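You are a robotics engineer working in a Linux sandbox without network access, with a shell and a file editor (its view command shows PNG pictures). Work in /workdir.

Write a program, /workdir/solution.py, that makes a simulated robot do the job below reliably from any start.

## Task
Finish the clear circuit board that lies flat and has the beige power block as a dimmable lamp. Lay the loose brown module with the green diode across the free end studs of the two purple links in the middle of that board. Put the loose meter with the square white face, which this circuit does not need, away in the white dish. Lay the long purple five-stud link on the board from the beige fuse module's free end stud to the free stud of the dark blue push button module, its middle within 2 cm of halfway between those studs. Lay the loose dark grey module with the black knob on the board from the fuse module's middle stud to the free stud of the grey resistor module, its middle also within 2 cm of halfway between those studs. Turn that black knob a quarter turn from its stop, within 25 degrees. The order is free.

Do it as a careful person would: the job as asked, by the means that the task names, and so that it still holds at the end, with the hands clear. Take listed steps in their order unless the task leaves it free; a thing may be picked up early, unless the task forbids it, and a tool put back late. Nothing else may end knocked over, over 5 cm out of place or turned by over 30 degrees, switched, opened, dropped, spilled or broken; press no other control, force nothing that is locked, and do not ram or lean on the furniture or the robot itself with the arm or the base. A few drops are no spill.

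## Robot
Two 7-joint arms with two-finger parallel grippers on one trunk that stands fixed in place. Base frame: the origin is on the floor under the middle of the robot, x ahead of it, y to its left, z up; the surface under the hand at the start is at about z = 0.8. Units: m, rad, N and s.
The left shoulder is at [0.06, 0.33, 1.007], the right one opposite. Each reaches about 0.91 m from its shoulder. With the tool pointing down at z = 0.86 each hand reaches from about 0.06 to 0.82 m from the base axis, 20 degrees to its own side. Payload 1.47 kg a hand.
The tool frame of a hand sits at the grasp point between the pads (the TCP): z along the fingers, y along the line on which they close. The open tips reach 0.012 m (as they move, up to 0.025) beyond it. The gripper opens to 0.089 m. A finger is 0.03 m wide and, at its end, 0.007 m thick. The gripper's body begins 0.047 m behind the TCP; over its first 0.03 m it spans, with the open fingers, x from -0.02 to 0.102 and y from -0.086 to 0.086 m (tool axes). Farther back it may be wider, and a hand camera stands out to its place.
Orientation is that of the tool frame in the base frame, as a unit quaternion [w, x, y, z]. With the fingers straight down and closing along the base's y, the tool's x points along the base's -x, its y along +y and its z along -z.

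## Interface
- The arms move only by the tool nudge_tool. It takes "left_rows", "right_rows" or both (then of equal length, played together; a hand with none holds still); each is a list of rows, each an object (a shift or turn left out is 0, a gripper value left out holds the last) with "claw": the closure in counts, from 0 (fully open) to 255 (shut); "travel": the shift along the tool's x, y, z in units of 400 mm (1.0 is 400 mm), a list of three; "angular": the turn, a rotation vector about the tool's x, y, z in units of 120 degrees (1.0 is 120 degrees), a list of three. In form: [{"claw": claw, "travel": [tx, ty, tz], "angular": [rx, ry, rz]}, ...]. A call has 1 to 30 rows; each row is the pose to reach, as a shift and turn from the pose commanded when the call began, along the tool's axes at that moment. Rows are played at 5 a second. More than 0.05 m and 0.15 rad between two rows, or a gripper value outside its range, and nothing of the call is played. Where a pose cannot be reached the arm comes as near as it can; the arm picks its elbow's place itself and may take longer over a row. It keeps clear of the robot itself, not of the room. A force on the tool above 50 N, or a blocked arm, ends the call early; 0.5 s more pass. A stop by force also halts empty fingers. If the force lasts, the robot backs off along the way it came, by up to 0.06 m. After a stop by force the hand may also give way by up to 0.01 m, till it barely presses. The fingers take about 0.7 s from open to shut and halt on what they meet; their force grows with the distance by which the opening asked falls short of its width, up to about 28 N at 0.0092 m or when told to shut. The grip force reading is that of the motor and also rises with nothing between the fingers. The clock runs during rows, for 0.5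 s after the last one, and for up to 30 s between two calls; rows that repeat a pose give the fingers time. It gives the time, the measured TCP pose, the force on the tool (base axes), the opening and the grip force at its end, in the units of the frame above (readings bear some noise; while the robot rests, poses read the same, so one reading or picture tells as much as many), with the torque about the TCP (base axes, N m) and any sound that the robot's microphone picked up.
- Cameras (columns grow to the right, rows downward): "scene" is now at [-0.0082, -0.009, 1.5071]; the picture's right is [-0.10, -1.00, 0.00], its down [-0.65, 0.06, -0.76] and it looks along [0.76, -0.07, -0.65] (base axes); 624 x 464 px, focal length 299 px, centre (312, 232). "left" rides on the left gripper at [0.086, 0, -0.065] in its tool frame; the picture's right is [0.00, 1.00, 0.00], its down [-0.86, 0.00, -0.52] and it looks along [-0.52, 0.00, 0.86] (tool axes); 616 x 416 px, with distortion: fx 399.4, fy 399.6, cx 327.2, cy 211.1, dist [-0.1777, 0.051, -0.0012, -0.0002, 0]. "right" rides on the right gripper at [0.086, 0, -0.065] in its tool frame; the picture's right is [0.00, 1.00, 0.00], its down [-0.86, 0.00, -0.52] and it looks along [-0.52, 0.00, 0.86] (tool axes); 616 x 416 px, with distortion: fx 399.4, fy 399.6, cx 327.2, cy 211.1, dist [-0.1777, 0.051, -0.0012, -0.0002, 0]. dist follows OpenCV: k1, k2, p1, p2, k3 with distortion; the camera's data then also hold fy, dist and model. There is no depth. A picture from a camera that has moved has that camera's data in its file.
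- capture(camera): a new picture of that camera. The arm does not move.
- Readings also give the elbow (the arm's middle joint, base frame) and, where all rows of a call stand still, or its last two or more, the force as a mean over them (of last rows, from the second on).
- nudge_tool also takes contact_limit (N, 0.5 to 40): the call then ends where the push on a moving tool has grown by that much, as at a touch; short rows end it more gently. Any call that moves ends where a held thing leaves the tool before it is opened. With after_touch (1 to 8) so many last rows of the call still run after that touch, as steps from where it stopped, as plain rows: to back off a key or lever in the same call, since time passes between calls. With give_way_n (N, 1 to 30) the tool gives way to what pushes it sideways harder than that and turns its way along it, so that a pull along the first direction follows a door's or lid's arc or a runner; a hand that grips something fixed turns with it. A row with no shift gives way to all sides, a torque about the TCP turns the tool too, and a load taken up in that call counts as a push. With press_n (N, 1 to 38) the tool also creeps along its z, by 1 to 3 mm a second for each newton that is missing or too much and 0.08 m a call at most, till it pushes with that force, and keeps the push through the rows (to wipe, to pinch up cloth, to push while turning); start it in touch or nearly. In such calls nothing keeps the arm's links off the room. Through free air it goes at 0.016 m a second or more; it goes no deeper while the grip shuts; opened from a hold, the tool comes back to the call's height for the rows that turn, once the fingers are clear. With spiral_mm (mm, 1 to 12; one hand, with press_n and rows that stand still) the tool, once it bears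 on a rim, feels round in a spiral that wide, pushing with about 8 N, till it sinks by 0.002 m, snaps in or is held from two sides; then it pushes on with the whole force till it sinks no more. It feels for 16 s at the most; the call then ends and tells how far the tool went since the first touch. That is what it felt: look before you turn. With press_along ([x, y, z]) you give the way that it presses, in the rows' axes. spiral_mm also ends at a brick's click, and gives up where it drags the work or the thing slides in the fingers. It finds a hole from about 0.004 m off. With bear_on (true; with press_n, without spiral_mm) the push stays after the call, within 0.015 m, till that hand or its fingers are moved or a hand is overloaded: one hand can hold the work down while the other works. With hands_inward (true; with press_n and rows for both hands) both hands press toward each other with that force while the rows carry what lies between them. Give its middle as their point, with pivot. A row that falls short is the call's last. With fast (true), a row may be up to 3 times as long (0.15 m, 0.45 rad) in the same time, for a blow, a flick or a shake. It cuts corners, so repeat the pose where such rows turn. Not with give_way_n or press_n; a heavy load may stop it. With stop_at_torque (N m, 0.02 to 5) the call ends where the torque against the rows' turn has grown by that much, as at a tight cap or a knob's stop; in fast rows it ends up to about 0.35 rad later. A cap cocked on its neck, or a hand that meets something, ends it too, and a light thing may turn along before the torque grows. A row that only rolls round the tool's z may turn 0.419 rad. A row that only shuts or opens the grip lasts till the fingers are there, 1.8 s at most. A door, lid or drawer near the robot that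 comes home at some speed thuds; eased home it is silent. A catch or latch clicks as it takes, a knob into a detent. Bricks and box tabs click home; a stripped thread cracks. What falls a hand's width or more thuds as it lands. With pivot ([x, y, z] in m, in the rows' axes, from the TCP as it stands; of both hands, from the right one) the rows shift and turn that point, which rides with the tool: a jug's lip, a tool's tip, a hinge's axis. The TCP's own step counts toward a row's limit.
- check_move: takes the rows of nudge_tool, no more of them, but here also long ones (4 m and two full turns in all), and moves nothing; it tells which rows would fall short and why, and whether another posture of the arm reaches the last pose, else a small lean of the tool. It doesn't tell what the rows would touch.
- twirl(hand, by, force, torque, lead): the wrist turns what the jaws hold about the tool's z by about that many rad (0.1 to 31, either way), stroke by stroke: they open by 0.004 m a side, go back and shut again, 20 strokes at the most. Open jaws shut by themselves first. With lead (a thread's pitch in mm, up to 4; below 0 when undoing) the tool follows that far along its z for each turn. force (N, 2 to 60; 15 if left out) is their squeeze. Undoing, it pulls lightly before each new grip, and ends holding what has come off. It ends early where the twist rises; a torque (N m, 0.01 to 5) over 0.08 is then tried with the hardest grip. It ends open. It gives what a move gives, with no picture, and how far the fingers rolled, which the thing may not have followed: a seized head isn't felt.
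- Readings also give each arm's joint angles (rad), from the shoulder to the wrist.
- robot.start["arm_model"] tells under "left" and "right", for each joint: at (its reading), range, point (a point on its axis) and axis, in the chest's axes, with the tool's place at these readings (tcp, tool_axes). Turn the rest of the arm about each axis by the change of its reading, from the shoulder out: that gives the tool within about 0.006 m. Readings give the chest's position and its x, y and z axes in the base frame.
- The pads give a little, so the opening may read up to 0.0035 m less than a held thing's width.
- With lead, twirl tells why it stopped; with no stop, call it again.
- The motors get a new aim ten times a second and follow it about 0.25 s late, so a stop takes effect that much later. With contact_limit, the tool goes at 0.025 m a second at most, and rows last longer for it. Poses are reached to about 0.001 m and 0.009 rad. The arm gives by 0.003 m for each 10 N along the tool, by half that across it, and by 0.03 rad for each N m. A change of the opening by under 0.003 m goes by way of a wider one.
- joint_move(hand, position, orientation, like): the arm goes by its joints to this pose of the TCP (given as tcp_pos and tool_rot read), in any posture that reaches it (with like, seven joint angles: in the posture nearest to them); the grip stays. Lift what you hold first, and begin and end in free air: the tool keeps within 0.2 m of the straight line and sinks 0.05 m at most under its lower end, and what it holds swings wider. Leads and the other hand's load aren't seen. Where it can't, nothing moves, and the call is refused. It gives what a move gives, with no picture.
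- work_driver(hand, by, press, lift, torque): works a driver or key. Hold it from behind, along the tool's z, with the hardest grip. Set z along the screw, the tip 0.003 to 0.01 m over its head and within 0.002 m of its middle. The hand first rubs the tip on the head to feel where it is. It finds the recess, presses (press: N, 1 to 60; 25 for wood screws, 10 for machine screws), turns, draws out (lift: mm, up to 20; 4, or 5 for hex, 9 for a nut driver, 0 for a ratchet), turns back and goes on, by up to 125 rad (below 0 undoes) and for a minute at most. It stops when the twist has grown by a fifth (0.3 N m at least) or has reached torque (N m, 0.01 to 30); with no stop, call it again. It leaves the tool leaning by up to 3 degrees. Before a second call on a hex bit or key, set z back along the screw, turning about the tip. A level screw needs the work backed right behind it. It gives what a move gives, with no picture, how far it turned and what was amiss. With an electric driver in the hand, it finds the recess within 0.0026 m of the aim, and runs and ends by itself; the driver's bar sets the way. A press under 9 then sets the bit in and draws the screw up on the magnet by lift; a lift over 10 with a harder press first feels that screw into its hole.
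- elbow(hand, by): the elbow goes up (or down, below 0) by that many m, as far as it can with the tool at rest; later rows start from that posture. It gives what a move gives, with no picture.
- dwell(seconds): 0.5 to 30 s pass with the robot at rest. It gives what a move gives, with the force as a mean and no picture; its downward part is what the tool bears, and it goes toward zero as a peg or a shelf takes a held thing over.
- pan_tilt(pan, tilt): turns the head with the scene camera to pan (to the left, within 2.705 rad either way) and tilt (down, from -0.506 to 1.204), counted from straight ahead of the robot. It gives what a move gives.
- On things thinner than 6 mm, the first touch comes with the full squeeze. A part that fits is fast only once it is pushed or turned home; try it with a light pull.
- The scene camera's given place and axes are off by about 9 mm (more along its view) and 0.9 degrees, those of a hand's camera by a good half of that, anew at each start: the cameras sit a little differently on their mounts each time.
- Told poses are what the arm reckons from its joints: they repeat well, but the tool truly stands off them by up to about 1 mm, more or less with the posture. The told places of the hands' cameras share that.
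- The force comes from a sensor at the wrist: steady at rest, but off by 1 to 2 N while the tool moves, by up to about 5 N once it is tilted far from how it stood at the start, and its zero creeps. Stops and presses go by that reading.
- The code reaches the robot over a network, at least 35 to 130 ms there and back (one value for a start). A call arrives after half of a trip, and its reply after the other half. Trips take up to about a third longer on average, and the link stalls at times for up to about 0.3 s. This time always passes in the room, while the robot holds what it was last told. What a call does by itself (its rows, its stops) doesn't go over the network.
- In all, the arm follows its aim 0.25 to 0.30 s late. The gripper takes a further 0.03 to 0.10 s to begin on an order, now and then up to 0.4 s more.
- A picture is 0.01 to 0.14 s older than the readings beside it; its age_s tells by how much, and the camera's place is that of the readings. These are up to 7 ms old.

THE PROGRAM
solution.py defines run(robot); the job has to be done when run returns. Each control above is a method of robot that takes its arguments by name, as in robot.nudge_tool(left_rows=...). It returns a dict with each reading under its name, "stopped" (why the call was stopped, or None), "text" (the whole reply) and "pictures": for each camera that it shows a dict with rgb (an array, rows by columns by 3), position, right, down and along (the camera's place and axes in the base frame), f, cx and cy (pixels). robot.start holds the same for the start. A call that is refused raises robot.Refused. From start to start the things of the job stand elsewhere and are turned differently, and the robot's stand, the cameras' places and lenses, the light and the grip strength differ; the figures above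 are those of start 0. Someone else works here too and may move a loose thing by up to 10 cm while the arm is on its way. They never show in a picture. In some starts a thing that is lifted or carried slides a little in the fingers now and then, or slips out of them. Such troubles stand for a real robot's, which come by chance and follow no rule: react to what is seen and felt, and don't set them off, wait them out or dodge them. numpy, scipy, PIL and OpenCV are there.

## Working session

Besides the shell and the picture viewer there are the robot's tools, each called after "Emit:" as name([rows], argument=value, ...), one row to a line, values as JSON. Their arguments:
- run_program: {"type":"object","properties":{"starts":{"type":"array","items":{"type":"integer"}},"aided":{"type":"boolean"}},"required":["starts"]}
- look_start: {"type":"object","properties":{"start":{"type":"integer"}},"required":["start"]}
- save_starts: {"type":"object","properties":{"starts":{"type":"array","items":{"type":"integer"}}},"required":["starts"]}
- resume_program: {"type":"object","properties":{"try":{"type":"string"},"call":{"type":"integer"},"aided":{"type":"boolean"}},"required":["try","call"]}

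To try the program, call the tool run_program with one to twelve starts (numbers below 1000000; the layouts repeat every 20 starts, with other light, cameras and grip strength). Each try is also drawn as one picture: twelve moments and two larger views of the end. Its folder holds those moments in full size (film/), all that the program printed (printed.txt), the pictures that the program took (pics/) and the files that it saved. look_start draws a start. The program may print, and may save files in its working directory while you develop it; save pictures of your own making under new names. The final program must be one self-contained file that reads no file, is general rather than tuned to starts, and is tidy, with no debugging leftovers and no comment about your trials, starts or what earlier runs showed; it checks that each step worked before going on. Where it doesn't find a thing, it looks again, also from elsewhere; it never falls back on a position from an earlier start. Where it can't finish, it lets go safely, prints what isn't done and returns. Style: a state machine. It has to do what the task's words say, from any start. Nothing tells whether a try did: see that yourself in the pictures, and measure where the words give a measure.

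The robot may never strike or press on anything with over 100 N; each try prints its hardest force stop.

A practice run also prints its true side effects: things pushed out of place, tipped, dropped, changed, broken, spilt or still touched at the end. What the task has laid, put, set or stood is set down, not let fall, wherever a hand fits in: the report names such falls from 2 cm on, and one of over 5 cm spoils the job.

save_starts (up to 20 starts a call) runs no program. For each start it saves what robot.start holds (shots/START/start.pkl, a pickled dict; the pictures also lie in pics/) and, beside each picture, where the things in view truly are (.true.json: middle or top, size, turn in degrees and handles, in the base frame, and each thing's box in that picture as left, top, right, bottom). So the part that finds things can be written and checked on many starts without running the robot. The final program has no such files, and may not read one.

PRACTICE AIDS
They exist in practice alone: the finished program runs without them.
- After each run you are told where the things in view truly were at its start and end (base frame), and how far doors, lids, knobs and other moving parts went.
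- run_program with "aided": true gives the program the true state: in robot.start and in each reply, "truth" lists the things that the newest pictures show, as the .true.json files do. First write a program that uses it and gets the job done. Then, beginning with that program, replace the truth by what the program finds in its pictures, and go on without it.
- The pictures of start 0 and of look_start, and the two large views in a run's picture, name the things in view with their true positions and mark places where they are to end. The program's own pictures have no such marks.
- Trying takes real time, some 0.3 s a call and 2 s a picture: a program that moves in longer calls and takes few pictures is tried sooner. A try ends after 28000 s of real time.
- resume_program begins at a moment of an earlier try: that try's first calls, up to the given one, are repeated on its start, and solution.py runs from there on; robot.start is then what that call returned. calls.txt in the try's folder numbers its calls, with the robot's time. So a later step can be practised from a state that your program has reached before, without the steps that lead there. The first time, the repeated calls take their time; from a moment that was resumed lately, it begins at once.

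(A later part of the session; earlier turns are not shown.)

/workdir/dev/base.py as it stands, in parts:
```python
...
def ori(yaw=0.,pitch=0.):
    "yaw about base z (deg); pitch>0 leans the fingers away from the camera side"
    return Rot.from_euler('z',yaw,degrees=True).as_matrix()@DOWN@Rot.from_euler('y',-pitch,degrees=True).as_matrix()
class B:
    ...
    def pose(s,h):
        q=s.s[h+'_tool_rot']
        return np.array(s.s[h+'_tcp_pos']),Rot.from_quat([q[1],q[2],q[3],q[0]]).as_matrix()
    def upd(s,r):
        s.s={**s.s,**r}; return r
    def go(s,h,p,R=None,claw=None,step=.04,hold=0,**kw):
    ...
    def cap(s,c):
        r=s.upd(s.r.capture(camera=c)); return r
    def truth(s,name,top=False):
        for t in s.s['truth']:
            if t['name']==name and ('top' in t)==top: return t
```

View /workdir/runs/002_start0/film.png

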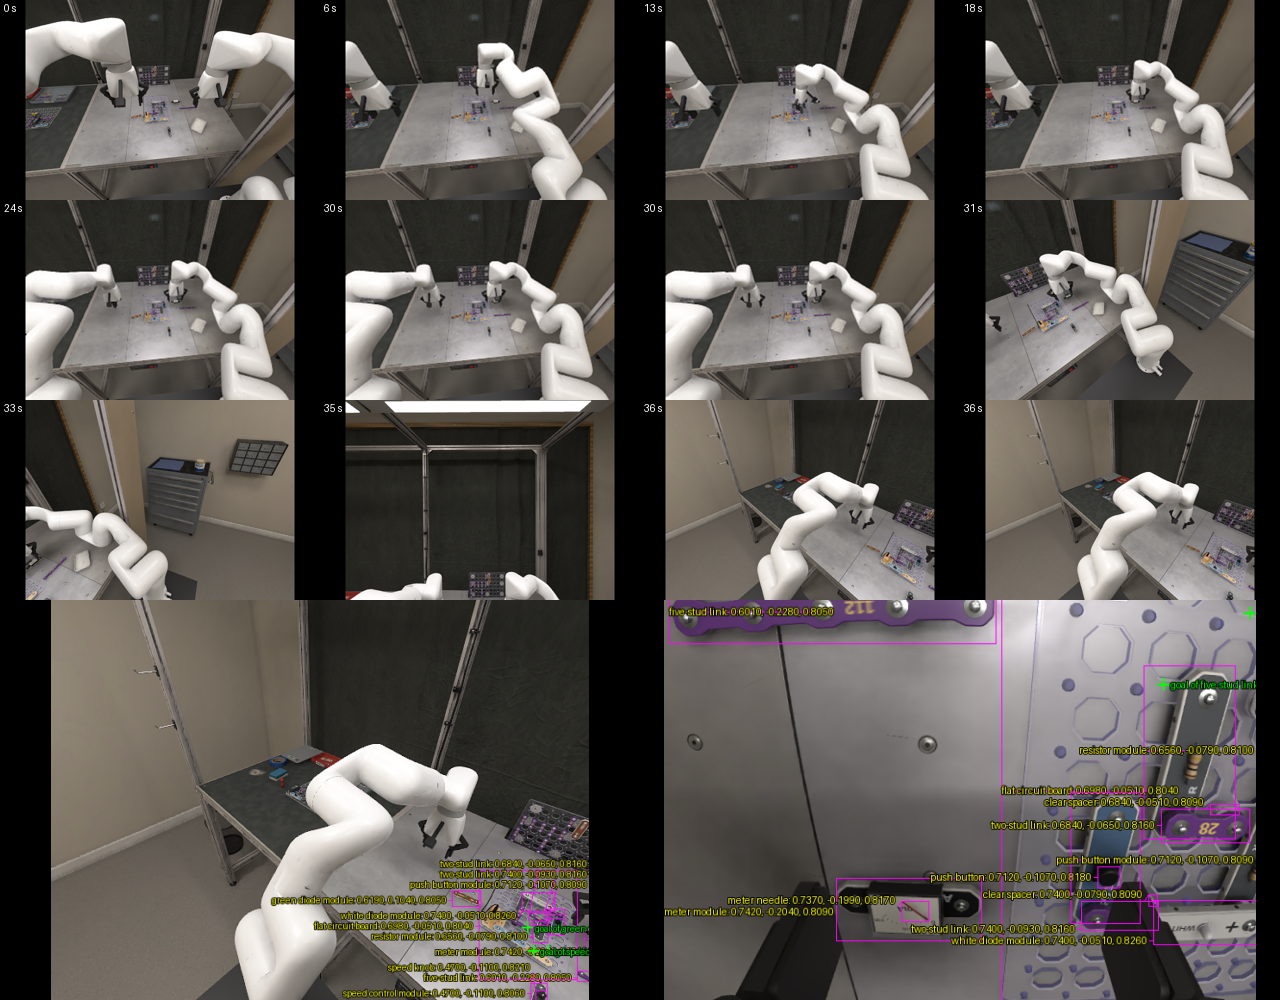

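```bash
cd /workdir; cat > dev/mont.py <<'E'
import sys
from PIL import Image, ImageDraw
# usage: mont.py out cols scale files...
out,cols,sc=sys.argv[1],int(sys.argv[2]),float(sys.argv[3]); fs=sys.argv[4:]
ims=[Image.open(f).convert('RGB') for f in fs]
ims=[i.resize((int(i.width*sc),int(i.height*sc)),Image.BICUBIC) for i in ims]
w=max(i.width for i in ims);h=max(i.height for i in ims)
W=Image.new('RGB',(cols*w,-(-len(ims)//cols)*h))
for k,i in enumerate(ims):
    ImageDraw.Draw(i).text((3,3),'/'.join(fs[k].split('/')[-3:]).replace('/pics',''),fill=(255,255,0))
    W.paste(i,((k%cols)*w,(k//cols)*h))
W.save(out)
E
P=runs/002_start0/pics; python3 dev/mont.py dev/a.png 2 1.6 $P/003_right.png $P/008_right.png $P/010_right.png $P/015_right.png;  python3 dev/mont.py dev/b.png 3 1 $P/024_left.png $P/027_left.png $P/029_left.png $P/031_left.png $P/039_scene.png $P/041_scene.png
```

```text
(no output)
```

View /workdir/dev/a.png

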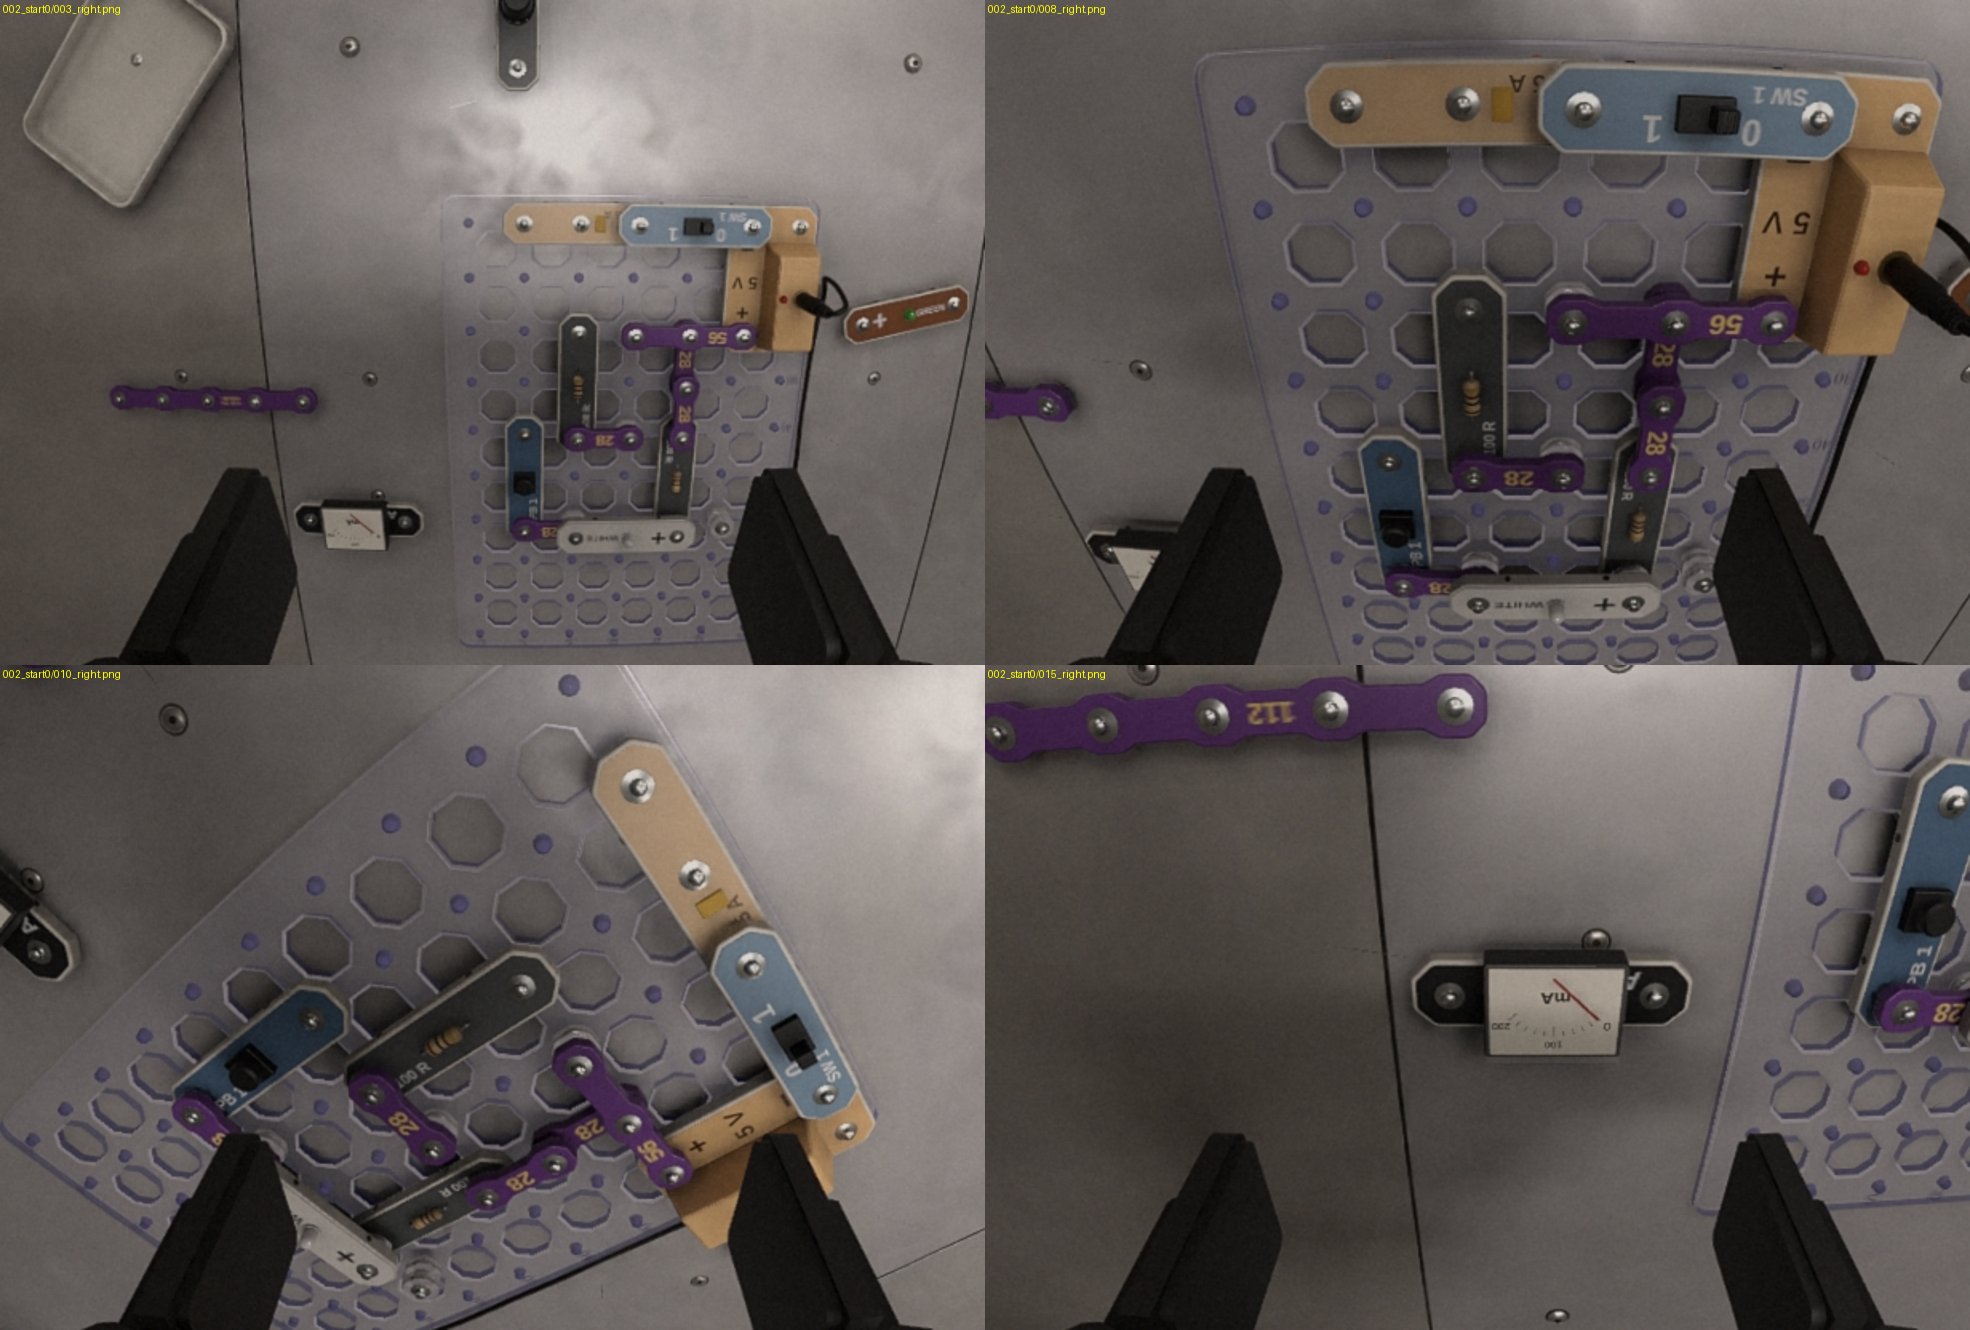

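View /workdir/dev/b.png

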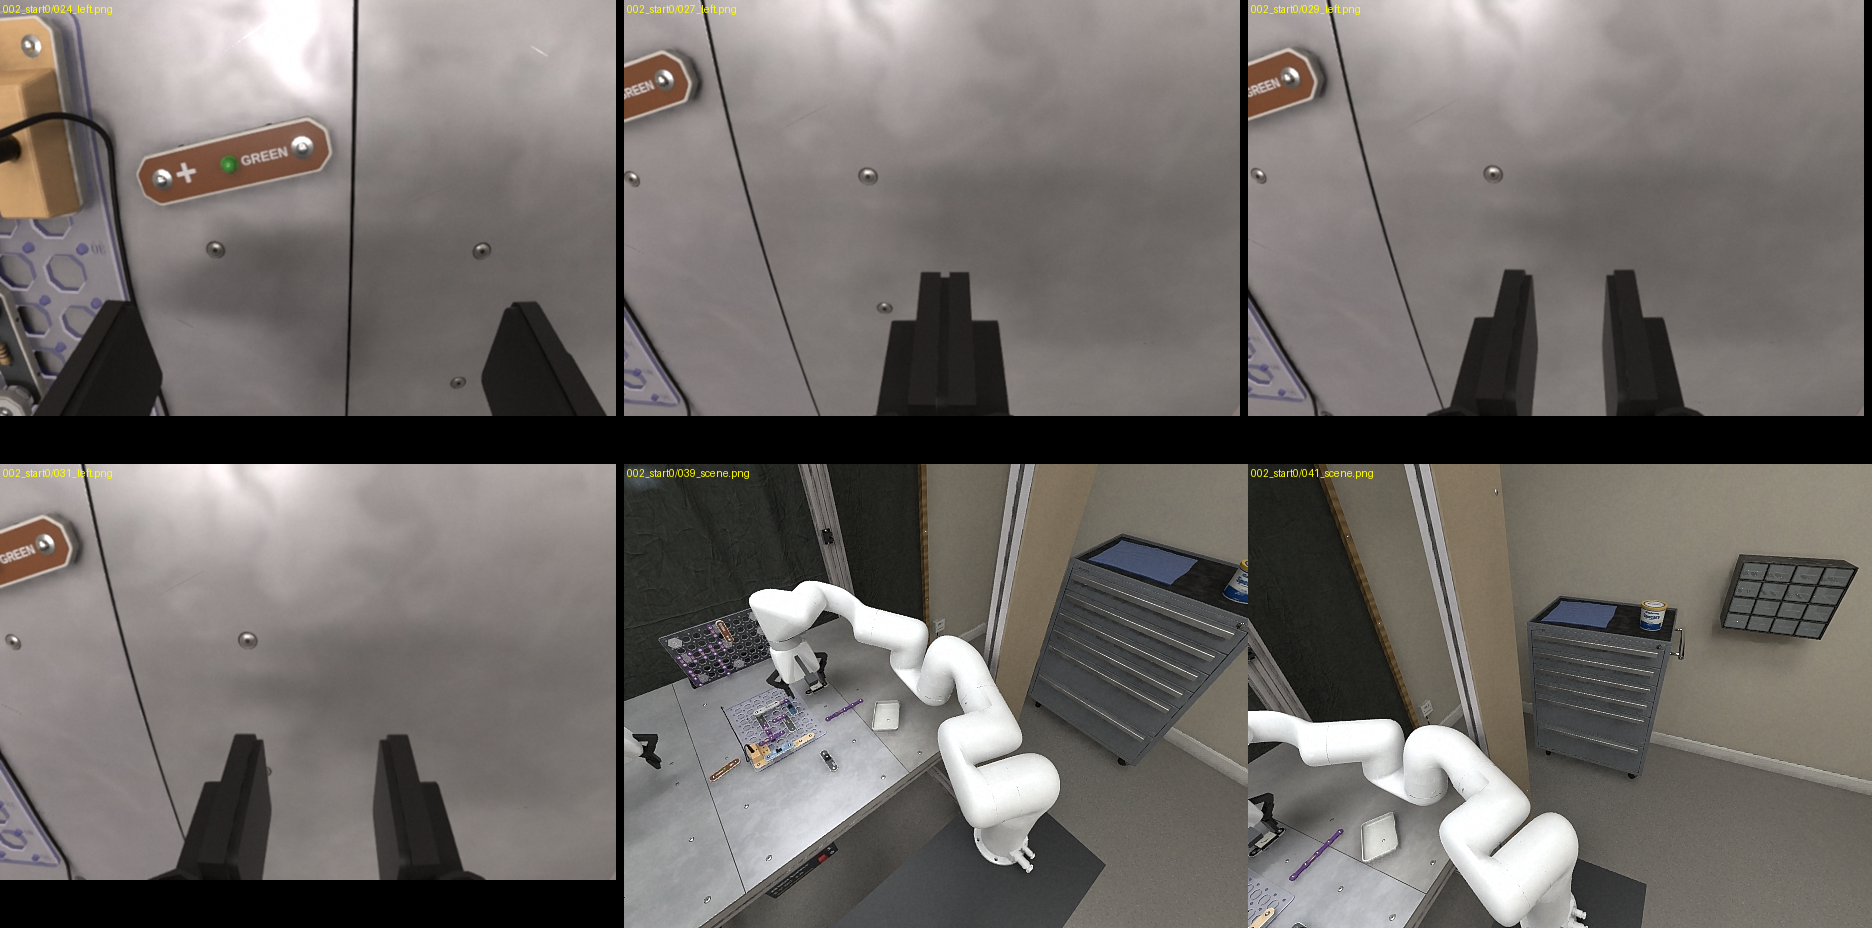

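```bash
cd /workdir; cat >> dev/base.py <<'E'
def claw_of(w): return int(np.clip(round(255*(1-w/.0889)),0,255))
class Kin:
    def __init__(s,start,h):
        m=start['arm_model'][h]; c=np.array(start['chest position'])
        s.q0=np.array(m['at']); s.pt=np.array(m['point'])+c; s.ax=np.array(m['axis']); s.ax/=np.linalg.norm(s.ax,axis=1)[:,None]
        s.tcp=np.array(m['tcp'])+c; s.R0=Rot.from_matrix(np.array(m['tool_axes']).T).as_matrix(); s.rng=np.array(m['range'])
    def fk(s,q):
        R=np.eye(3);t=np.zeros(3);P=[];A=[]
        Rs=Rot.from_rotvec(s.ax*(q-s.q0)[:,None]).as_matrix()
        for i in range(7):
            P.append(R@s.pt[i]+t);A.append(R@s.ax[i])
            t=t+R@(s.pt[i]-Rs[i]@s.pt[i]);R=R@Rs[i]
        return R@s.tcp+t,R@s.R0,np.array(P),np.array(A)
    def ik(s,p,R,q,free=(0,1,2,3,4,5,6)):
        q=np.array(q,float);free=list(free)
        for it in range(100):
            p1,R1,P,A=s.fk(q)
            e=np.r_[p-p1,.3*Rot.from_matrix(R@R1.T).as_rotvec()]
            if np.linalg.norm(e)<1e-4:break
            J=np.r_[np.cross(A,p1-P).T,.3*A.T][:,free]
            dq=J.T@np.linalg.solve(J@J.T+1e-4*np.eye(6),e)
            q[free]+=dq*min(1,.3/np.abs(dq).max())
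        q[6]=(q[6]+np.pi)%(2*np.pi)-np.pi
        return q,np.linalg.norm(e)
E
cat dev/base.py - > solution.py <<'E'
def run(robot):
    b=B(robot)
    K={h:Kin(robot.start,h) for h in ('left','right')}
    bc=np.array(b.truth('flat circuit board')['centre'])
    def jm(h,p,R):
        q,e=K[h].ik(np.array(p),R,[.3,0,0,1.7,0,1.5,0],free=(0,1,3,4,5,6))
        x=Rot.from_matrix(R).as_quat()
        r=b.upd(robot.joint_move(hand=h,position=list(p),orientation=[x[3],*x[:3]],like=q.tolist()))
        print('jm',np.round(q,3),e,r['t'],r[h+'_joint angles'],r[h+'_tcp_pos'],r['stopped'],r['text'][:200].split('\n')[0])
    def show(h,n):
        b.cap(h); print('   ',b.truth(n))
    b.go('left',[.40,.35,1.10])
    def move(h,name,goal,zf,w,yaw0):
        b.cap('scene'); t=b.truth(name); c=np.array(t['centre'])
        yaw=(t['yaw']-yaw0+90)%180-90+yaw0
        jm(h,[c[0],c[1],.92],ori(yaw))
        show(h,name); t=b.truth(name); c=np.array(t['centre'])
        yaw=(t['yaw']-yaw0+90)%180-90+yaw0
        b.go(h,[c[0],c[1],.86],ori(yaw),claw=claw_of(.04),hold=2); show(h,name)
        b.go(h,[c[0],c[1],.8265],ori(yaw),step=.015,hold=1); show(h,name)
        b.go(h,[c[0],c[1],.8265],ori(yaw),claw=255,hold=3); show(h,name)
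        b.go(h,[c[0],c[1],.875],ori(yaw),step=.02); show(h,name)
        b.go(h,[goal[0],goal[1],.875],ori(180),step=.02,hold=1); show(h,name)
        b.go(h,[goal[0],goal[1],zf+.0265+.008],ori(180),step=.01,hold=1); show(h,name)
        r=b.go(h,[goal[0],goal[1],zf+.0265-.003],ori(180),step=.002,contact_limit=4); print(r['text']); show(h,name)
        r=b.upd(robot.nudge_tool(**{h+'_rows':[{}]*8},press_n=12)); print(r['text']); show(h,name)
        p,R=b.pose(h)
        b.go(h,p+[0,0,.003],claw=claw_of(w+.005),hold=3); show(h,name)
        b.go(h,p+[0,0,.06],step=.02); show(h,name)
        b.go(h,p+[0,0,.09],claw=0,hold=2); show(h,name)
    move('right','speed control module',bc[:2]+[-.098,-.028],.811,.021,180)
    move('right','five-stud link',bc[:2]+[-.070,-.056],.811,.014,90)
    b.go('right',[.5,-.25,.98])
    move('left','green diode module',bc[:2]+[-.042,0],.818,.021,90)
    print(b.s['truth'])
E
```

```text
(no output)
```

Emit:
run_program(starts=[5], aided=true)

```text
start 5: the program ran to its end; ended at 70 s after 77 calls; force stops 0; side effects: harm booked: snapped (stock green led, law snap: 0 to 1); picture: runs/003_start5/film.png
truly, at the start (base frame, m): green diode module middle [0.563, 0.169, 0.805], turned 31.0 degrees; middle diode gap top [0.606, -0.001, 0.818], turned -90.0 degrees; meter module middle [0.692, -0.154, 0.809], turned -90.0 degrees; weighing dish top [0.42, -0.36, 0.802], turned 34.0 degrees; five-stud link middle [0.614, -0.203, 0.805], turned -90.0 degrees; flat circuit board middle [0.648, -0.001, 0.804], turned -90.0 degrees; speed control module middle [0.42, -0.06, 0.806], turned 0.0 degrees; speed knob middle [0.42, -0.06, 0.821], turned to 0.0 degrees (shut 0.0, open 180.0); power plug middle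 [0.557, 0.08, 0.839], turned -90.0 degrees; slide switch middle [0.523, 0.03, 0.825], slid to 0.0 (shut 0.0, open 0.006); slide switch module middle [0.523, 0.027, 0.816], turned -90.0 degrees; power block middle [0.551, 0.069, 0.817], turned -90.0 degrees; fuse module middle [0.522, -0.029, 0.809], turned -90.0 degrees; three-stud link middle [0.579, 0.027, 0.816], turned -90.0 degrees; weighing dish middle [0.42, -0.36, 0.807], turned 34.0 degrees; two-stud link middle [0.593, 0.027, 0.809], turned 0.0 degrees
truly, at the end (base frame, m): green diode module middle [0.607, 0.0, 0.824], turned -180.0 degrees; middle diode gap top [0.607, 0.0, 0.818], turned -90.0 degrees; meter module middle [0.692, -0.154, 0.809], turned -90.0 degrees; weighing dish top [0.42, -0.36, 0.802], turned 34.0 degrees; five-stud link middle [0.579, -0.056, 0.816], turned 0.0 degrees; flat circuit board middle [0.649, 0.0, 0.804], turned -90.0 degrees; speed control module middle [0.496, -0.029, 0.814], turned -8.0 degrees; speed knob middle [0.492, -0.03, 0.829], turned to -0.0 degrees (shut 0.0, open 180.0); two-stud link middle [0.635, -0.014, 0.816], turned -90.0 degrees; two-stud link middle [0.621, 0.028, 0.816], turned 0.0 degrees; three-stud link middle [0.579, 0.028, 0.816], turned -90.0 degrees; resistor module middle [0.607, -0.028, 0.81], turned -180.0 degrees; two-stud link middle [0.593, 0.028, 0.809], turned 0.0 degrees; power plug middle [0.557, 0.081, 0.839], turned -90.0 degrees; push button middle [0.663, -0.056, 0.818], slid to -0.0 (shut 0.0, open 0.002); white diode module middle [0.691, 0.0, 0.826], turned -90.0 degrees
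truly, parts that move: speed knob turns from 0 (shut) to 180 (open) degrees: 0 at the start, 0 to 0 on the way, -0 at the end; slide switch slides from 0 (shut) to 6 (open) mm: 0 at the start, 0 to 0 on the way, 0 at the end; push button slides from 0 (shut) to 2 (open) mm: -0 at the start, -0 to -0 on the way, -0 at the end; meter needle turns from 0 (shut) to 95 (open) degrees: 0 at the start, 0 to 0 on the way, 0 at the end
26, 0.449] el [0.228, 0.1947, 1.2122] stop None pics []
    {'name': 'green diode module', 'centre': [0.607, 0.0, 0.824], 'size': [0.077, 0.021, 0.011], 'yaw': -180.0, 'tilt': 0, 'foot_top_z': [0.818, 0.829]}
[{'name': 'green diode module', 'centre': [0.607, 0.0, 0.824], 'size': [0.077, 0.021, 0.011], 'yaw': -180.0, 'tilt': 0, 'foot_top_z': [0.818, 0.829]}, {'name': 'middle diode gap', 'top': [0.607, 0.0, 0.818], 'size': [0.023, 0.079], 'yaw': -90.0}, {'name': 'meter module', 'centre': [0.692, -0.154, 0.809], 'size': [0.077, 0.029, 0.019], 'yaw': -90.0, 'tilt': 0, 'foot_top_z': [0.8, 0.819]}, {'name': 'weighing dish', 'top': [0.42, -0.36, 0.802], 'size': [0.1, 0.064], 'yaw': 34.0}, {'name': 'five-stud link', 'centre': [0.579, -0.056, 0.816], 'size': [0.126, 0.014, 0.01], 'yaw': 0.0, 'tilt': 0, 'foot_top_z': [0.811, 0.822]}, {'name': 'flat circuit board', 'centre': [0.649, 0.0, 0.804], 'size': [0.196, 0.28, 0.007], 'yaw': -90.0, 'tilt': 0, 'foot_top_z': [0.8, 0.807]}, {'name': 'speed control module', 'centre': [0.496, -0.029, 0.814], 'size': [0.077, 0.021, 0.012], 'yaw': -8.0, 'tilt': 14, 'foot_top_z': [0.799, 0.829]}, {'name': 'speed knob', 'centre': [0.492, -0.03, 0.829], 'handles': [[0.492, -0.03, 0.831]], 'moves': 'turns', 'axis': [0.22, 0.08, -0.97], 'pivot': [0.492, -0.03, 0.83], 'now': -0.0, 'shut_open': [0.0, 180.0]}, {'name': 'two-stud link',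 'centre': [0.635, -0.014, 0.816], 'size': [0.042, 0.014, 0.01], 'yaw': -90.0, 'tilt': 0, 'foot_top_z': [0.811, 0.822]}, {'name': 'two-stud link', 'centre': [0.621, 0.028, 0.816], 'size': [0.042, 0.014, 0.01], 'yaw': 0.0, 'tilt': 0, 'foot_top_z': [0.811, 0.821]}, {'name': 'three-stud link', 'centre': [0.579, 0.028, 0.816], 'size': [0.07, 0.014, 0.01], 'yaw': -90.0, 'tilt': 0, 'foot_top_z': [0.811, 0.822]}, {'name': 'clear spacer', 'centre': [0.579, 0.0, 0.809], 'size': [0.014, 0.014, 0.01], 'yaw': -90.0, 'tilt': 0, 'foot_top_z': [0.804, 0.814]}, {'name': 'resistor module', 'centre': [0.607, -0.028, 0.81], 'size': [0.077, 0.021, 0.012], 'yaw': -180.0, 'tilt': 0, 'foot_top_z': [0.804, 0.816]}, {'name': 'clear spacer', 'centre': [0.635, 0.0, 0.809], 'size': [0.014, 0.014, 0.01], 'yaw': -90.0, 'tilt': 0, 'foot_top_z': [0.804, 0.814]}, {'name': 'two-stud link', 'centre': [0.593, 0.028, 0.809], 'size': [0.042, 0.014, 0.01], 'yaw': 0.0, 'tilt': 0, 'foot_top_z': [0.804, 0.814]}, {'name': 'power plug', 'centre': [0.557, 0.081, 0.839], 'size': [0.008, 0.008, 0.038], 'yaw': -90.0, 'tilt': 0, 'foot_top_z': [0.82, 0.858]}]
```

```bash
cd /workdir; grep -v -E "^(left_|right_|chest|head|t:|\[)" runs/003_start5/printed.txt | sed -e "s/'size': \[[^]]*\], //; s/ pics \[\]//; s/'name': //; s/ q \[.*stop/ stop/" | cut -c1-330
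```

```text
t=1.8 go left [0.4  0.35 1.1 ] err [-0.4  0.3 -0.4] rot 0.2 w 0.0888 gf 0.0 F [-0.3, -0.3, 0.0] T [0.03, -0.04, 0.0] stop None
jm [ 0.644 -0.011  0.     2.195 -0.     0.957  0.644] 9.17298327695177e-06 6.1 [0.752, -0.012, -0.11, 2.196, -0.003, 0.956, 0.646] [0.4203, -0.0604, 0.9201] None t: 6.1
    {'speed control module', 'centre': [0.42, -0.06, 0.806], 'yaw': 0.0, 'tilt': 0, 'foot_top_z': [0.8, 0.812]}
t=7.6 go right [ 0.42 -0.06  0.86] err [-0.7  0.7 -0.4] rot 0.1 w 0.0396 gf 0.1 F [0.1, 0.0, 0.1] T [0.0, 0.03, 0.0] stop None
    {'speed control module', 'centre': [0.384, -0.073, 0.806], 'yaw': -4.0, 'tilt': 0, 'foot_top_z': [0.8, 0.812]}
t=9.1 go right [ 0.42   -0.06    0.8265] err [0.2 0.5 4. ] rot 0.5 w 0.0404 gf 1.7 F [-2.4, -1.3, 8.8] T [-0.23, 0.12, -0.04] stop None
    {'speed control module', 'centre': [0.384, -0.073, 0.806], 'yaw': -4.0, 'tilt': 1, 'foot_top_z': [0.8, 0.812]}
t=10.6 go right [ 0.42   -0.06    0.8265] err [ 3.3 -1.1  5.2] rot 0.6 w 0.0036 gf 24.9 F [-0.3, -4.7, 15.7] T [-0.13, 0.17, 0.05] stop None
    {'speed control module', 'centre': [0.387, -0.062, 0.806], 'yaw': 1.0, 'tilt': 0, 'foot_top_z': [0.8, 0.812]}
t=11.8 go right [ 0.42  -0.06   0.875] err [-3.4  0.5 -9.3] rot 0.3 w 0.0036 gf 25.1 F [0.2, -0.3, -0.4] T [0.04, 0.02, 0.01] stop None
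    {'speed control module', 'centre': [0.38, -0.06, 0.84], 'yaw': 1.0, 'tilt': 0, 'foot_top_z': [0.834, 0.847]}
t=14.1 go right [ 0.55  -0.029  0.875] err [0.  0.  0.2] rot 0.5 w 0.0032 gf 24.4 F [-0.1, -0.1, -0.3] T [0.02, -0.02, 0.01] stop None
    {'speed control module', 'centre': [0.513, -0.03, 0.85], 'yaw': 1.0, 'tilt': 0, 'foot_top_z': [0.843, 0.856]}
t=15.6 go right [ 0.55   -0.029   0.8455] err [0.2 0.3 0.6] rot 0.4 w 0.0032 gf 25.1 F [0.1, 0.0, -0.2] T [0.01, 0.0, 0.01] stop None
    {'speed control module', 'centre': [0.514, -0.029, 0.82], 'yaw': 1.0, 'tilt': 0, 'foot_top_z': [0.814, 0.827]}
t=17.1 go right [ 0.55   -0.029   0.8345] err [ 0.2  0.7 10.3] rot 0.4 w 0.0027 gf 24.2 F [0.2, -0.2, 0.1] T [0.0, 0.02, 0.01] stopped in row 4 (right hand): the force on the tool changed by as much as was asked; the commanded pose now lies on the row's line, as far along as the tool got
right joints allow a turn about the tool's z of: [3.142, -4.189]
stopped in row 4 (right hand): the force on the tool changed by as much as was asked; the commanded pose now lies on the row's line, as far along as the tool got
    {'speed control module', 'centre': [0.514, -0.03, 0.821], 'yaw': 2.0, 'tilt': 7, 'foot_top_z': [0.811, 0.832]}
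right joints allow a turn about the tool's z of: [3.142, -4.189]
    {'speed control module', 'centre': [0.515, -0.028, 0.823], 'yaw': 1.0, 'tilt': 15, 'foot_top_z': [0.806, 0.839]}
t=20.9 go right [ 0.5519 -0.0274  0.8467] err [-2.4 -1.4 -8.4] rot 0.8 w 0.026 gf 0.2 F [0.0, 0.0, -0.2] T [0.0, 0.01, 0.0] stop None
    {'speed control module', 'centre': [0.497, -0.029, 0.815], 'yaw': -8.0, 'tilt': 14, 'foot_top_z': [0.8, 0.83]}
t=22.4 go right [ 0.5519 -0.0274  0.9037] err [0.  0.5 0.3] rot 0.1 w 0.026 gf 0.1 F [0.0, -0.1, -0.1] T [0.01, 0.0, 0.0] stop None
    {'speed control module', 'centre': [0.497, -0.029, 0.815], 'yaw': -8.0, 'tilt': 14, 'foot_top_z': [0.8, 0.83]}
t=23.6 go right [ 0.5519 -0.0274  0.9337] err [-0.1 -0.4  0. ] rot 0.1 w 0.0888 gf 0.1 F [0.2, 0.0, 0.1] T [0.02, 0.03, -0.01] stop None
    {'speed control module', 'centre': [0.497, -0.029, 0.815], 'yaw': -8.0, 'tilt': 14, 'foot_top_z': [0.8, 0.83]}
jm [0.226 0.367 0.    1.7   0.    1.075 1.796] 1.1440550356118997e-05 26.0 [0.236, 0.368, -0.014, 1.696, 0.009, 1.079, 1.792] [0.6139, -0.2036, 0.9204] None t: 26.0
    {'five-stud link', 'centre': [0.614, -0.203, 0.805], 'yaw': -90.0, 'tilt': 0, 'foot_top_z': [0.8, 0.81]}
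t=27.5 go right [ 0.614 -0.203  0.86 ] err [ 0.4  0.5 -0.8] rot 0.4 w 0.0404 gf 0.0 F [0.2, -0.2, 0.0] T [0.03, 0.03, 0.01] stop None
    {'five-stud link', 'centre': [0.614, -0.203, 0.805], 'yaw': -90.0, 'tilt': 0, 'foot_top_z': [0.8, 0.81]}
t=29.0 go right [ 0.614  -0.203   0.8265] err [-0.9 -0.2  0.6] rot 0.3 w 0.0404 gf 0.2 F [0.1, -0.2, 0.0] T [0.03, 0.02, 0.01] stop None
    {'five-stud link', 'centre': [0.614, -0.203, 0.805], 'yaw': -90.0, 'tilt': 0, 'foot_top_z': [0.8, 0.81]}
t=30.5 go right [ 0.614  -0.203   0.8265] err [ 0.6 -0.3  0. ] rot 0.3 w 0.014 gf 27.8 F [0.2, -0.1, 0.1] T [0.01, 0.03, 0.0] stop None
    {'five-stud link', 'centre': [0.615, -0.203, 0.805], 'yaw': -90.0, 'tilt': 0, 'foot_top_z': [0.8, 0.81]}
t=31.8 go right [ 0.614 -0.203  0.875] err [ 0.1 -0.1 -0.4] rot 0.6 w 0.014 gf 27.8 F [0.2, -0.2, 0.0] T [0.05, 0.02, 0.01] stop None
    {'five-stud link', 'centre': [0.614, -0.203, 0.854], 'yaw': -90.0, 'tilt': 1, 'foot_top_z': [0.848, 0.859]}
t=35.2 go right [ 0.578 -0.057  0.875] err [ 0.3  0.2 -0.3] rot 0.4 w 0.014 gf 28.2 F [0.2, -0.2, 0.0] T [0.04, 0.03, 0.0] stop None
    {'five-stud link', 'centre': [0.578, -0.057, 0.853], 'yaw': 0.0, 'tilt': 0, 'foot_top_z': [0.848, 0.859]}
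t=36.7 go right [ 0.578  -0.057   0.8455] err [ 0.3 -0.2 -0.1] rot 0.3 w 0.014 gf 27.7 F [0.2, 0.0, -0.2] T [0.0, 0.03, 0.01] stop None
    {'five-stud link', 'centre': [0.578, -0.058, 0.824], 'yaw': 0.0, 'tilt': 0, 'foot_top_z': [0.819, 0.829]}
t=38.8 go right [ 0.578  -0.057   0.8345] err [0.4 0.7 4. ] rot 0.5 w 0.014 gf 27.8 F [0.3, -0.1, 0.3] T [0.03, 0.01, 0.01] stopped in row 6 (right hand): the force on the tool changed by as much as was asked; the commanded pose now lies on the row's line, as far along as the tool got
right joints allow a turn about the tool's z of: [3.142, -4.014]
stopped in row 6 (right hand): the force on the tool changed by as much as was asked; the commanded pose now lies on the row's line, as far along as the tool got
    {'five-stud link', 'centre': [0.578, -0.057, 0.818], 'yaw': 0.0, 'tilt': 0, 'foot_top_z': [0.813, 0.823]}
right joints allow a turn about the tool's z of: [3.142, -4.014]
    {'five-stud link', 'centre': [0.579, -0.056, 0.816], 'yaw': 0.0, 'tilt': 0, 'foot_top_z': [0.811, 0.821]}
t=42.5 go right [ 0.5793 -0.0558  0.8387] err [-1.1 -1.1 -7.6] rot 0.0 w 0.0192 gf 0.2 F [0.1, 0.0, 0.0] T [0.0, 0.02, 0.01] stop None
    {'five-stud link', 'centre': [0.579, -0.056, 0.816], 'yaw': 0.0, 'tilt': 0, 'foot_top_z': [0.811, 0.822]}
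t=44.0 go right [ 0.5793 -0.0558  0.8957] err [-1.  -0.3 -0.3] rot 0.0 w 0.0192 gf 0.0 F [0.3, 0.0, -0.1] T [0.0, 0.05, 0.0] stop None
    {'five-stud link', 'centre': [0.579, -0.056, 0.816], 'yaw': 0.0, 'tilt': 0, 'foot_top_z': [0.811, 0.822]}
t=45.3 go right [ 0.5793 -0.0558  0.9257] err [ 0.1  0.5 -0.1] rot 0.2 w 0.0888 gf 0.0 F [0.1, -0.1, 0.0] T [0.02, 0.02, 0.01] stop None
    {'five-stud link', 'centre': [0.579, -0.056, 0.816], 'yaw': 0.0, 'tilt': 0, 'foot_top_z': [0.811, 0.822]}
t=47.4 go right [ 0.5  -0.25  0.98] err [ 1.  -0.1  0.3] rot 0.1 w 0.0888 gf 0.1 F [0.0, -0.1, 0.0] T [0.02, 0.0, 0.01] stop None
jm [ 0.309  0.236  0.     1.885 -0.     1.021 -2.291] 2.5002516578678194e-06 49.4 [0.312, 0.237, -0.002, 1.881, -0.003, 1.025, -2.288] [0.5635, 0.1689, 0.92] None t: 49.4
    {'green diode module', 'centre': [0.563, 0.169, 0.805], 'yaw': 31.0, 'tilt': 0, 'foot_top_z': [0.8, 0.811]}
t=50.9 go left [0.563 0.169 0.86 ] err [-0.7  0.1  0.1] rot 0.5 w 0.04 gf 0.1 F [-0.1, 0.1, 0.3] T [-0.02, -0.01, 0.0] stop None
    {'green diode module', 'centre': [0.563, 0.169, 0.805], 'yaw': 31.0, 'tilt': 0, 'foot_top_z': [0.8, 0.811]}
t=52.4 go left [0.563  0.169  0.8265] err [ 0.3  0.1 -0.3] rot 0.3 w 0.04 gf 0.1 F [-0.2, 0.1, 0.2] T [-0.03, -0.04, 0.0] stop None
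    {'green diode module', 'centre': [0.563, 0.169, 0.805], 'yaw': 31.0, 'tilt': 0, 'foot_top_z': [0.8, 0.811]}
t=53.9 go left [0.563  0.169  0.8265] err [ 0.3  0.1 -0.3] rot 0.3 w 0.0208 gf 28.1 F [-0.2, 0.1, 0.2] T [-0.03, -0.03, 0.0] stop None
    {'green diode module', 'centre': [0.563, 0.169, 0.805], 'yaw': 31.0, 'tilt': 0, 'foot_top_z': [0.8, 0.811]}
t=55.2 go left [0.563 0.169 0.875] err [-1.3  0.1  0.7] rot 0.3 w 0.0208 gf 28.1 F [-0.2, 0.1, -0.1] T [-0.02, -0.03, -0.01] stop None
    {'green diode module', 'centre': [0.562, 0.169, 0.855], 'yaw': 31.0, 'tilt': 0, 'foot_top_z': [0.849, 0.861]}
t=60.3 go left [ 0.606 -0.001  0.875] err [ 1.3 -0.2  0.6] rot 0.3 w 0.0208 gf 27.9 F [-0.3, 0.0, 0.0] T [-0.01, -0.05, 0.0] stop None
    {'green diode module', 'centre': [0.607, -0.002, 0.855], 'yaw': 180.0, 'tilt': 0, 'foot_top_z': [0.849, 0.86]}
t=61.8 go left [ 0.606  -0.001   0.8525] err [-0.4 -0.1 -0.3] rot 0.3 w 0.0208 gf 28.0 F [0.0, -0.1, 0.0] T [0.01, 0.0, 0.0] stop None
    {'green diode module', 'centre': [0.606, -0.001, 0.832], 'yaw': 180.0, 'tilt': 0, 'foot_top_z': [0.826, 0.837]}
t=63.8 go left [ 0.606  -0.001   0.8415] err [0.9 0.3 4.8] rot 0.5 w 0.0208 gf 27.7 F [0.1, 0.1, 0.9] T [-0.03, -0.01, 0.0] stopped in row 6 (left hand): the force on the tool changed by as much as was asked; the commanded pose now lies on the row's line, as far along as the tool got
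left joints allow a turn about the tool's z of: [3.84, -2.967]
stopped in row 6 (left hand): the force on the tool changed by as much as was asked; the commanded pose now lies on the row's line, as far along as the tool got
    {'green diode module', 'centre': [0.607, -0.001, 0.826], 'yaw': -180.0, 'tilt': 0, 'foot_top_z': [0.82, 0.831]}
left joints allow a turn about the tool's z of: [3.84, -2.967]
    {'green diode module', 'centre': [0.608, -0.001, 0.824], 'yaw': -180.0, 'tilt': 0, 'foot_top_z': [0.818, 0.829]}
t=67.6 go left [ 0.6073 -0.0009  0.8473] err [-1.1  0.5 -8.5] rot 0.0 w 0.0264 gf 0.1 F [-0.1, -0.1, 0.0] T [0.01, -0.01, 0.0] stop None
    {'green diode module', 'centre': [0.607, 0.0, 0.824], 'yaw': -180.0, 'tilt': 0, 'foot_top_z': [0.818, 0.829]}
t=69.1 go left [ 6.073e-01 -9.000e-04  9.043e-01] err [ 0.4 -0.5  0.2] rot 0.1 w 0.0264 gf 0.1 F [-0.1, -0.1, 0.0] T [0.01, -0.02, -0.01] stop None
    {'green diode module', 'centre': [0.607, 0.0, 0.824], 'yaw': -180.0, 'tilt': 0, 'foot_top_z': [0.818, 0.829]}
t=70.3 go left [ 6.073e-01 -9.000e-04  9.343e-01] err [-0.3  0.   0.1] rot 0.0 w 0.0888 gf 0.0 F [-0.1, 0.2, 0.1] T [-0.04, -0.01, 0.0] stop None
    {'green diode module', 'centre': [0.607, 0.0, 0.824], 'yaw': -180.0, 'tilt': 0, 'foot_top_z': [0.818, 0.829]}
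```

View /workdir/runs/003_start5/film.png

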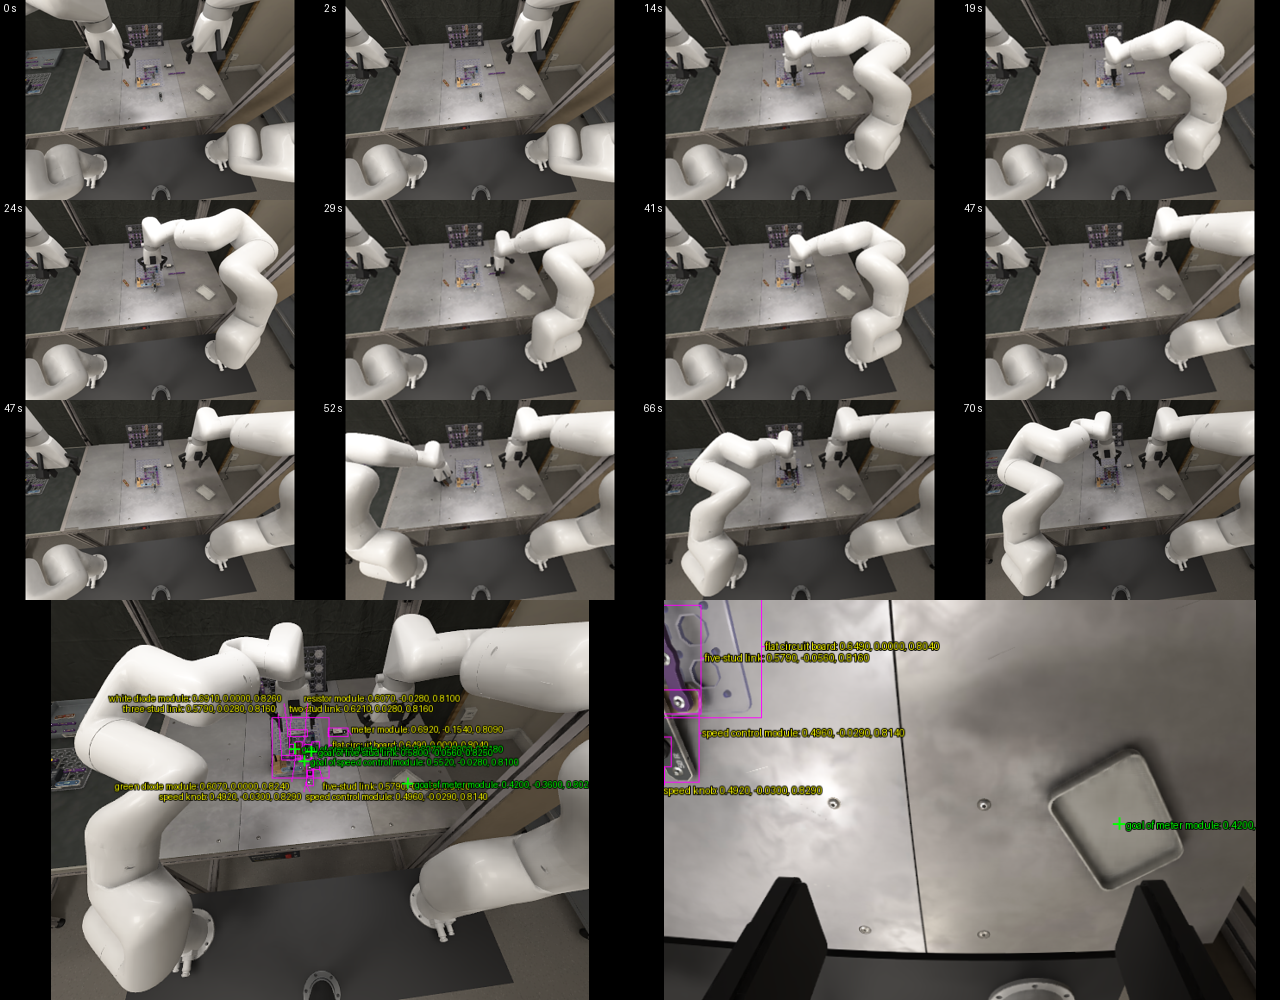

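```bash
cd /workdir; grep -n -i -E "sound|heard|click|crack|snap|micro" runs/003_start5/printed.txt | cut -c1-300; grep -n -A24 -E "^t: 6[3-6]" runs/003_start5/printed.txt | grep -v right_ | cut -c1-200; grep -n -A24 -E "^t: 4[01]" runs/003_start5/printed.txt | grep -v left_ | cut -c1-200; ls runs/003_start5/pics/*.png | xargs -n1 basename | tr '\n' ' '
```

```text
154:t: 63.8
155-left_tcp_pos: [0.6069, -0.0007, 0.8463]
156-left_tool_rot: [-0.002, 1.0, 0.004, 0.0]
157-left_contact_force: [0.1, 0.1, 0.9]
158-left_wrist_torque: [-0.03, -0.01, 0.0]
159-left_width: 0.0208
160-left_gripper_force: 27.7
161-left_joint angles: [0.764, 0.721, -0.305, 1.395, 0.225, 1.063, 0.428]
162-left_elbow: [0.2381, 0.1818, 1.194]
171-left joints allow a turn about the tool's z of: [3.84, -2.967]
172-chest position: [0.0, -0.0002, 1.0071]
173-chest axes: [[1.0, 0.0, 0.0], [0.0, 1.0, 0.0], [0.0, 0.0, 1.0]]
174-head pan, tilt: [-0.127, 1.014]
175-stopped in row 6 (left hand): the force on the tool changed by as much as was asked; the commanded pose now lies on the row's line, as far along as the tool got
176-    {'name': 'green diode module', 'centre': [0.607, -0.001, 0.826], 'size': [0.077, 0.021, 0.011], 'yaw': -180.0, 'tilt': 0, 'foot_top_z': [0.82, 0.831]}
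177:t: 66.1
178-left_tcp_pos: [0.6073, -0.0009, 0.8443]
179-left_tool_rot: [0.0, 1.0, 0.002, 0.002]
180-left_contact_force: [-3.4, 2.5, 11.6]
181-left_mean force: [-2.69, 1.98, 9.75]
182-left_wrist_torque: [0.0, 0.1, -0.09]
183-left_width: 0.0208
184-left_gripper_force: 27.8
185-left_joint angles: [0.763, 0.721, -0.304, 1.4, 0.227, 1.052, 0.424]
186-left_elbow: [0.2381, 0.1818, 1.194]
196-left joints allow a turn about the tool's z of: [3.84, -2.967]
197-chest position: [-0.0003, -0.0001, 1.0071]
198-chest axes: [[1.0, 0.0, 0.0003], [0.0, 1.0, -0.0001], [-0.0003, 0.0001, 1.0]]
199-head pan, tilt: [-0.127, 1.014]
200-    {'name': 'green diode module', 'centre': [0.608, -0.001, 0.824], 'size': [0.077, 0.021, 0.011], 'yaw': -180.0, 'tilt': 0, 'foot_top_z': [0.818, 0.829]}
201-t=67.6 go left [ 0.6073 -0.0009  0.8473] err [-1.1  0.5 -8.5] rot 0.0 w 0.0264 gf 0.1 F [-0.1, -0.1, 0.0] T [0.01, -0.01, 0.0] q [0.764, 0.723, -0.302, 1.414, 0.229, 1.038, 0.424] el [0.2381, 0.18
108:t: 41.0
118-right_tcp_pos: [0.5793, -0.0558, 0.8357]
119-right_tool_rot: [0.0, 1.0, -0.003, -0.001]
120-right_contact_force: [-2.4, -2.4, 10.2]
121-right_mean force: [-2.72, -2.18, 9.81]
122-right_wrist_torque: [-0.04, -0.01, 0.01]
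123-right_width: 0.014
124-right_gripper_force: 28.1
125-right_joint angles: [0.264, 0.55, 0.262, 1.698, -0.171, 0.918, 0.599]
126-right_elbow: [0.2459, -0.2661, 1.23]
127-right joints allow a turn about the tool's z of: [3.142, -4.014]
128-chest position: [-0.0003, -0.0002, 1.0071]
129-chest axes: [[1.0, 0.0, 0.0003], [0.0, 1.0, 0.0], [-0.0003, 0.0, 1.0]]
130-head pan, tilt: [-0.127, 1.014]
131-    {'name': 'five-stud link', 'centre': [0.579, -0.056, 0.816], 'size': [0.126, 0.014, 0.01], 'yaw': 0.0, 'tilt': 0, 'foot_top_z': [0.811, 0.821]}
132-t=42.5 go right [ 0.5793 -0.0558  0.8387] err [-1.1 -1.1 -7.6] rot 0.0 w 0.0192 gf 0.2 F [0.1, 0.0, 0.0] T [0.0, 0.02, 0.01] q [0.264, 0.55, 0.26, 1.712, -0.171, 0.904, 0.6] el [0.2459, -0.2661, 1
000_left.png 000_right.png 000_scene.png 002_scene.png 004_right.png 007_right.png 009_right.png 011_right.png 013_right.png 016_right.png 018_right.png 020_right.png 023_right.png 025_right.png 027_right.png 029_right.png 030_scene.png 032_right.png 034_right.png 037_right.png 039_right.png 041_right.png 044_right.png 046_right.png 048_right.png 051_right.png 053_right.png 055_right.png 057_right.png 060_scene.png 062_left.png 064_left.png 066_left.png 069_left.png 071_left.png 074_left.png 076_left.png 078_left.png 081_left.png 083_left.png 085_left.png 087_left.png 
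```

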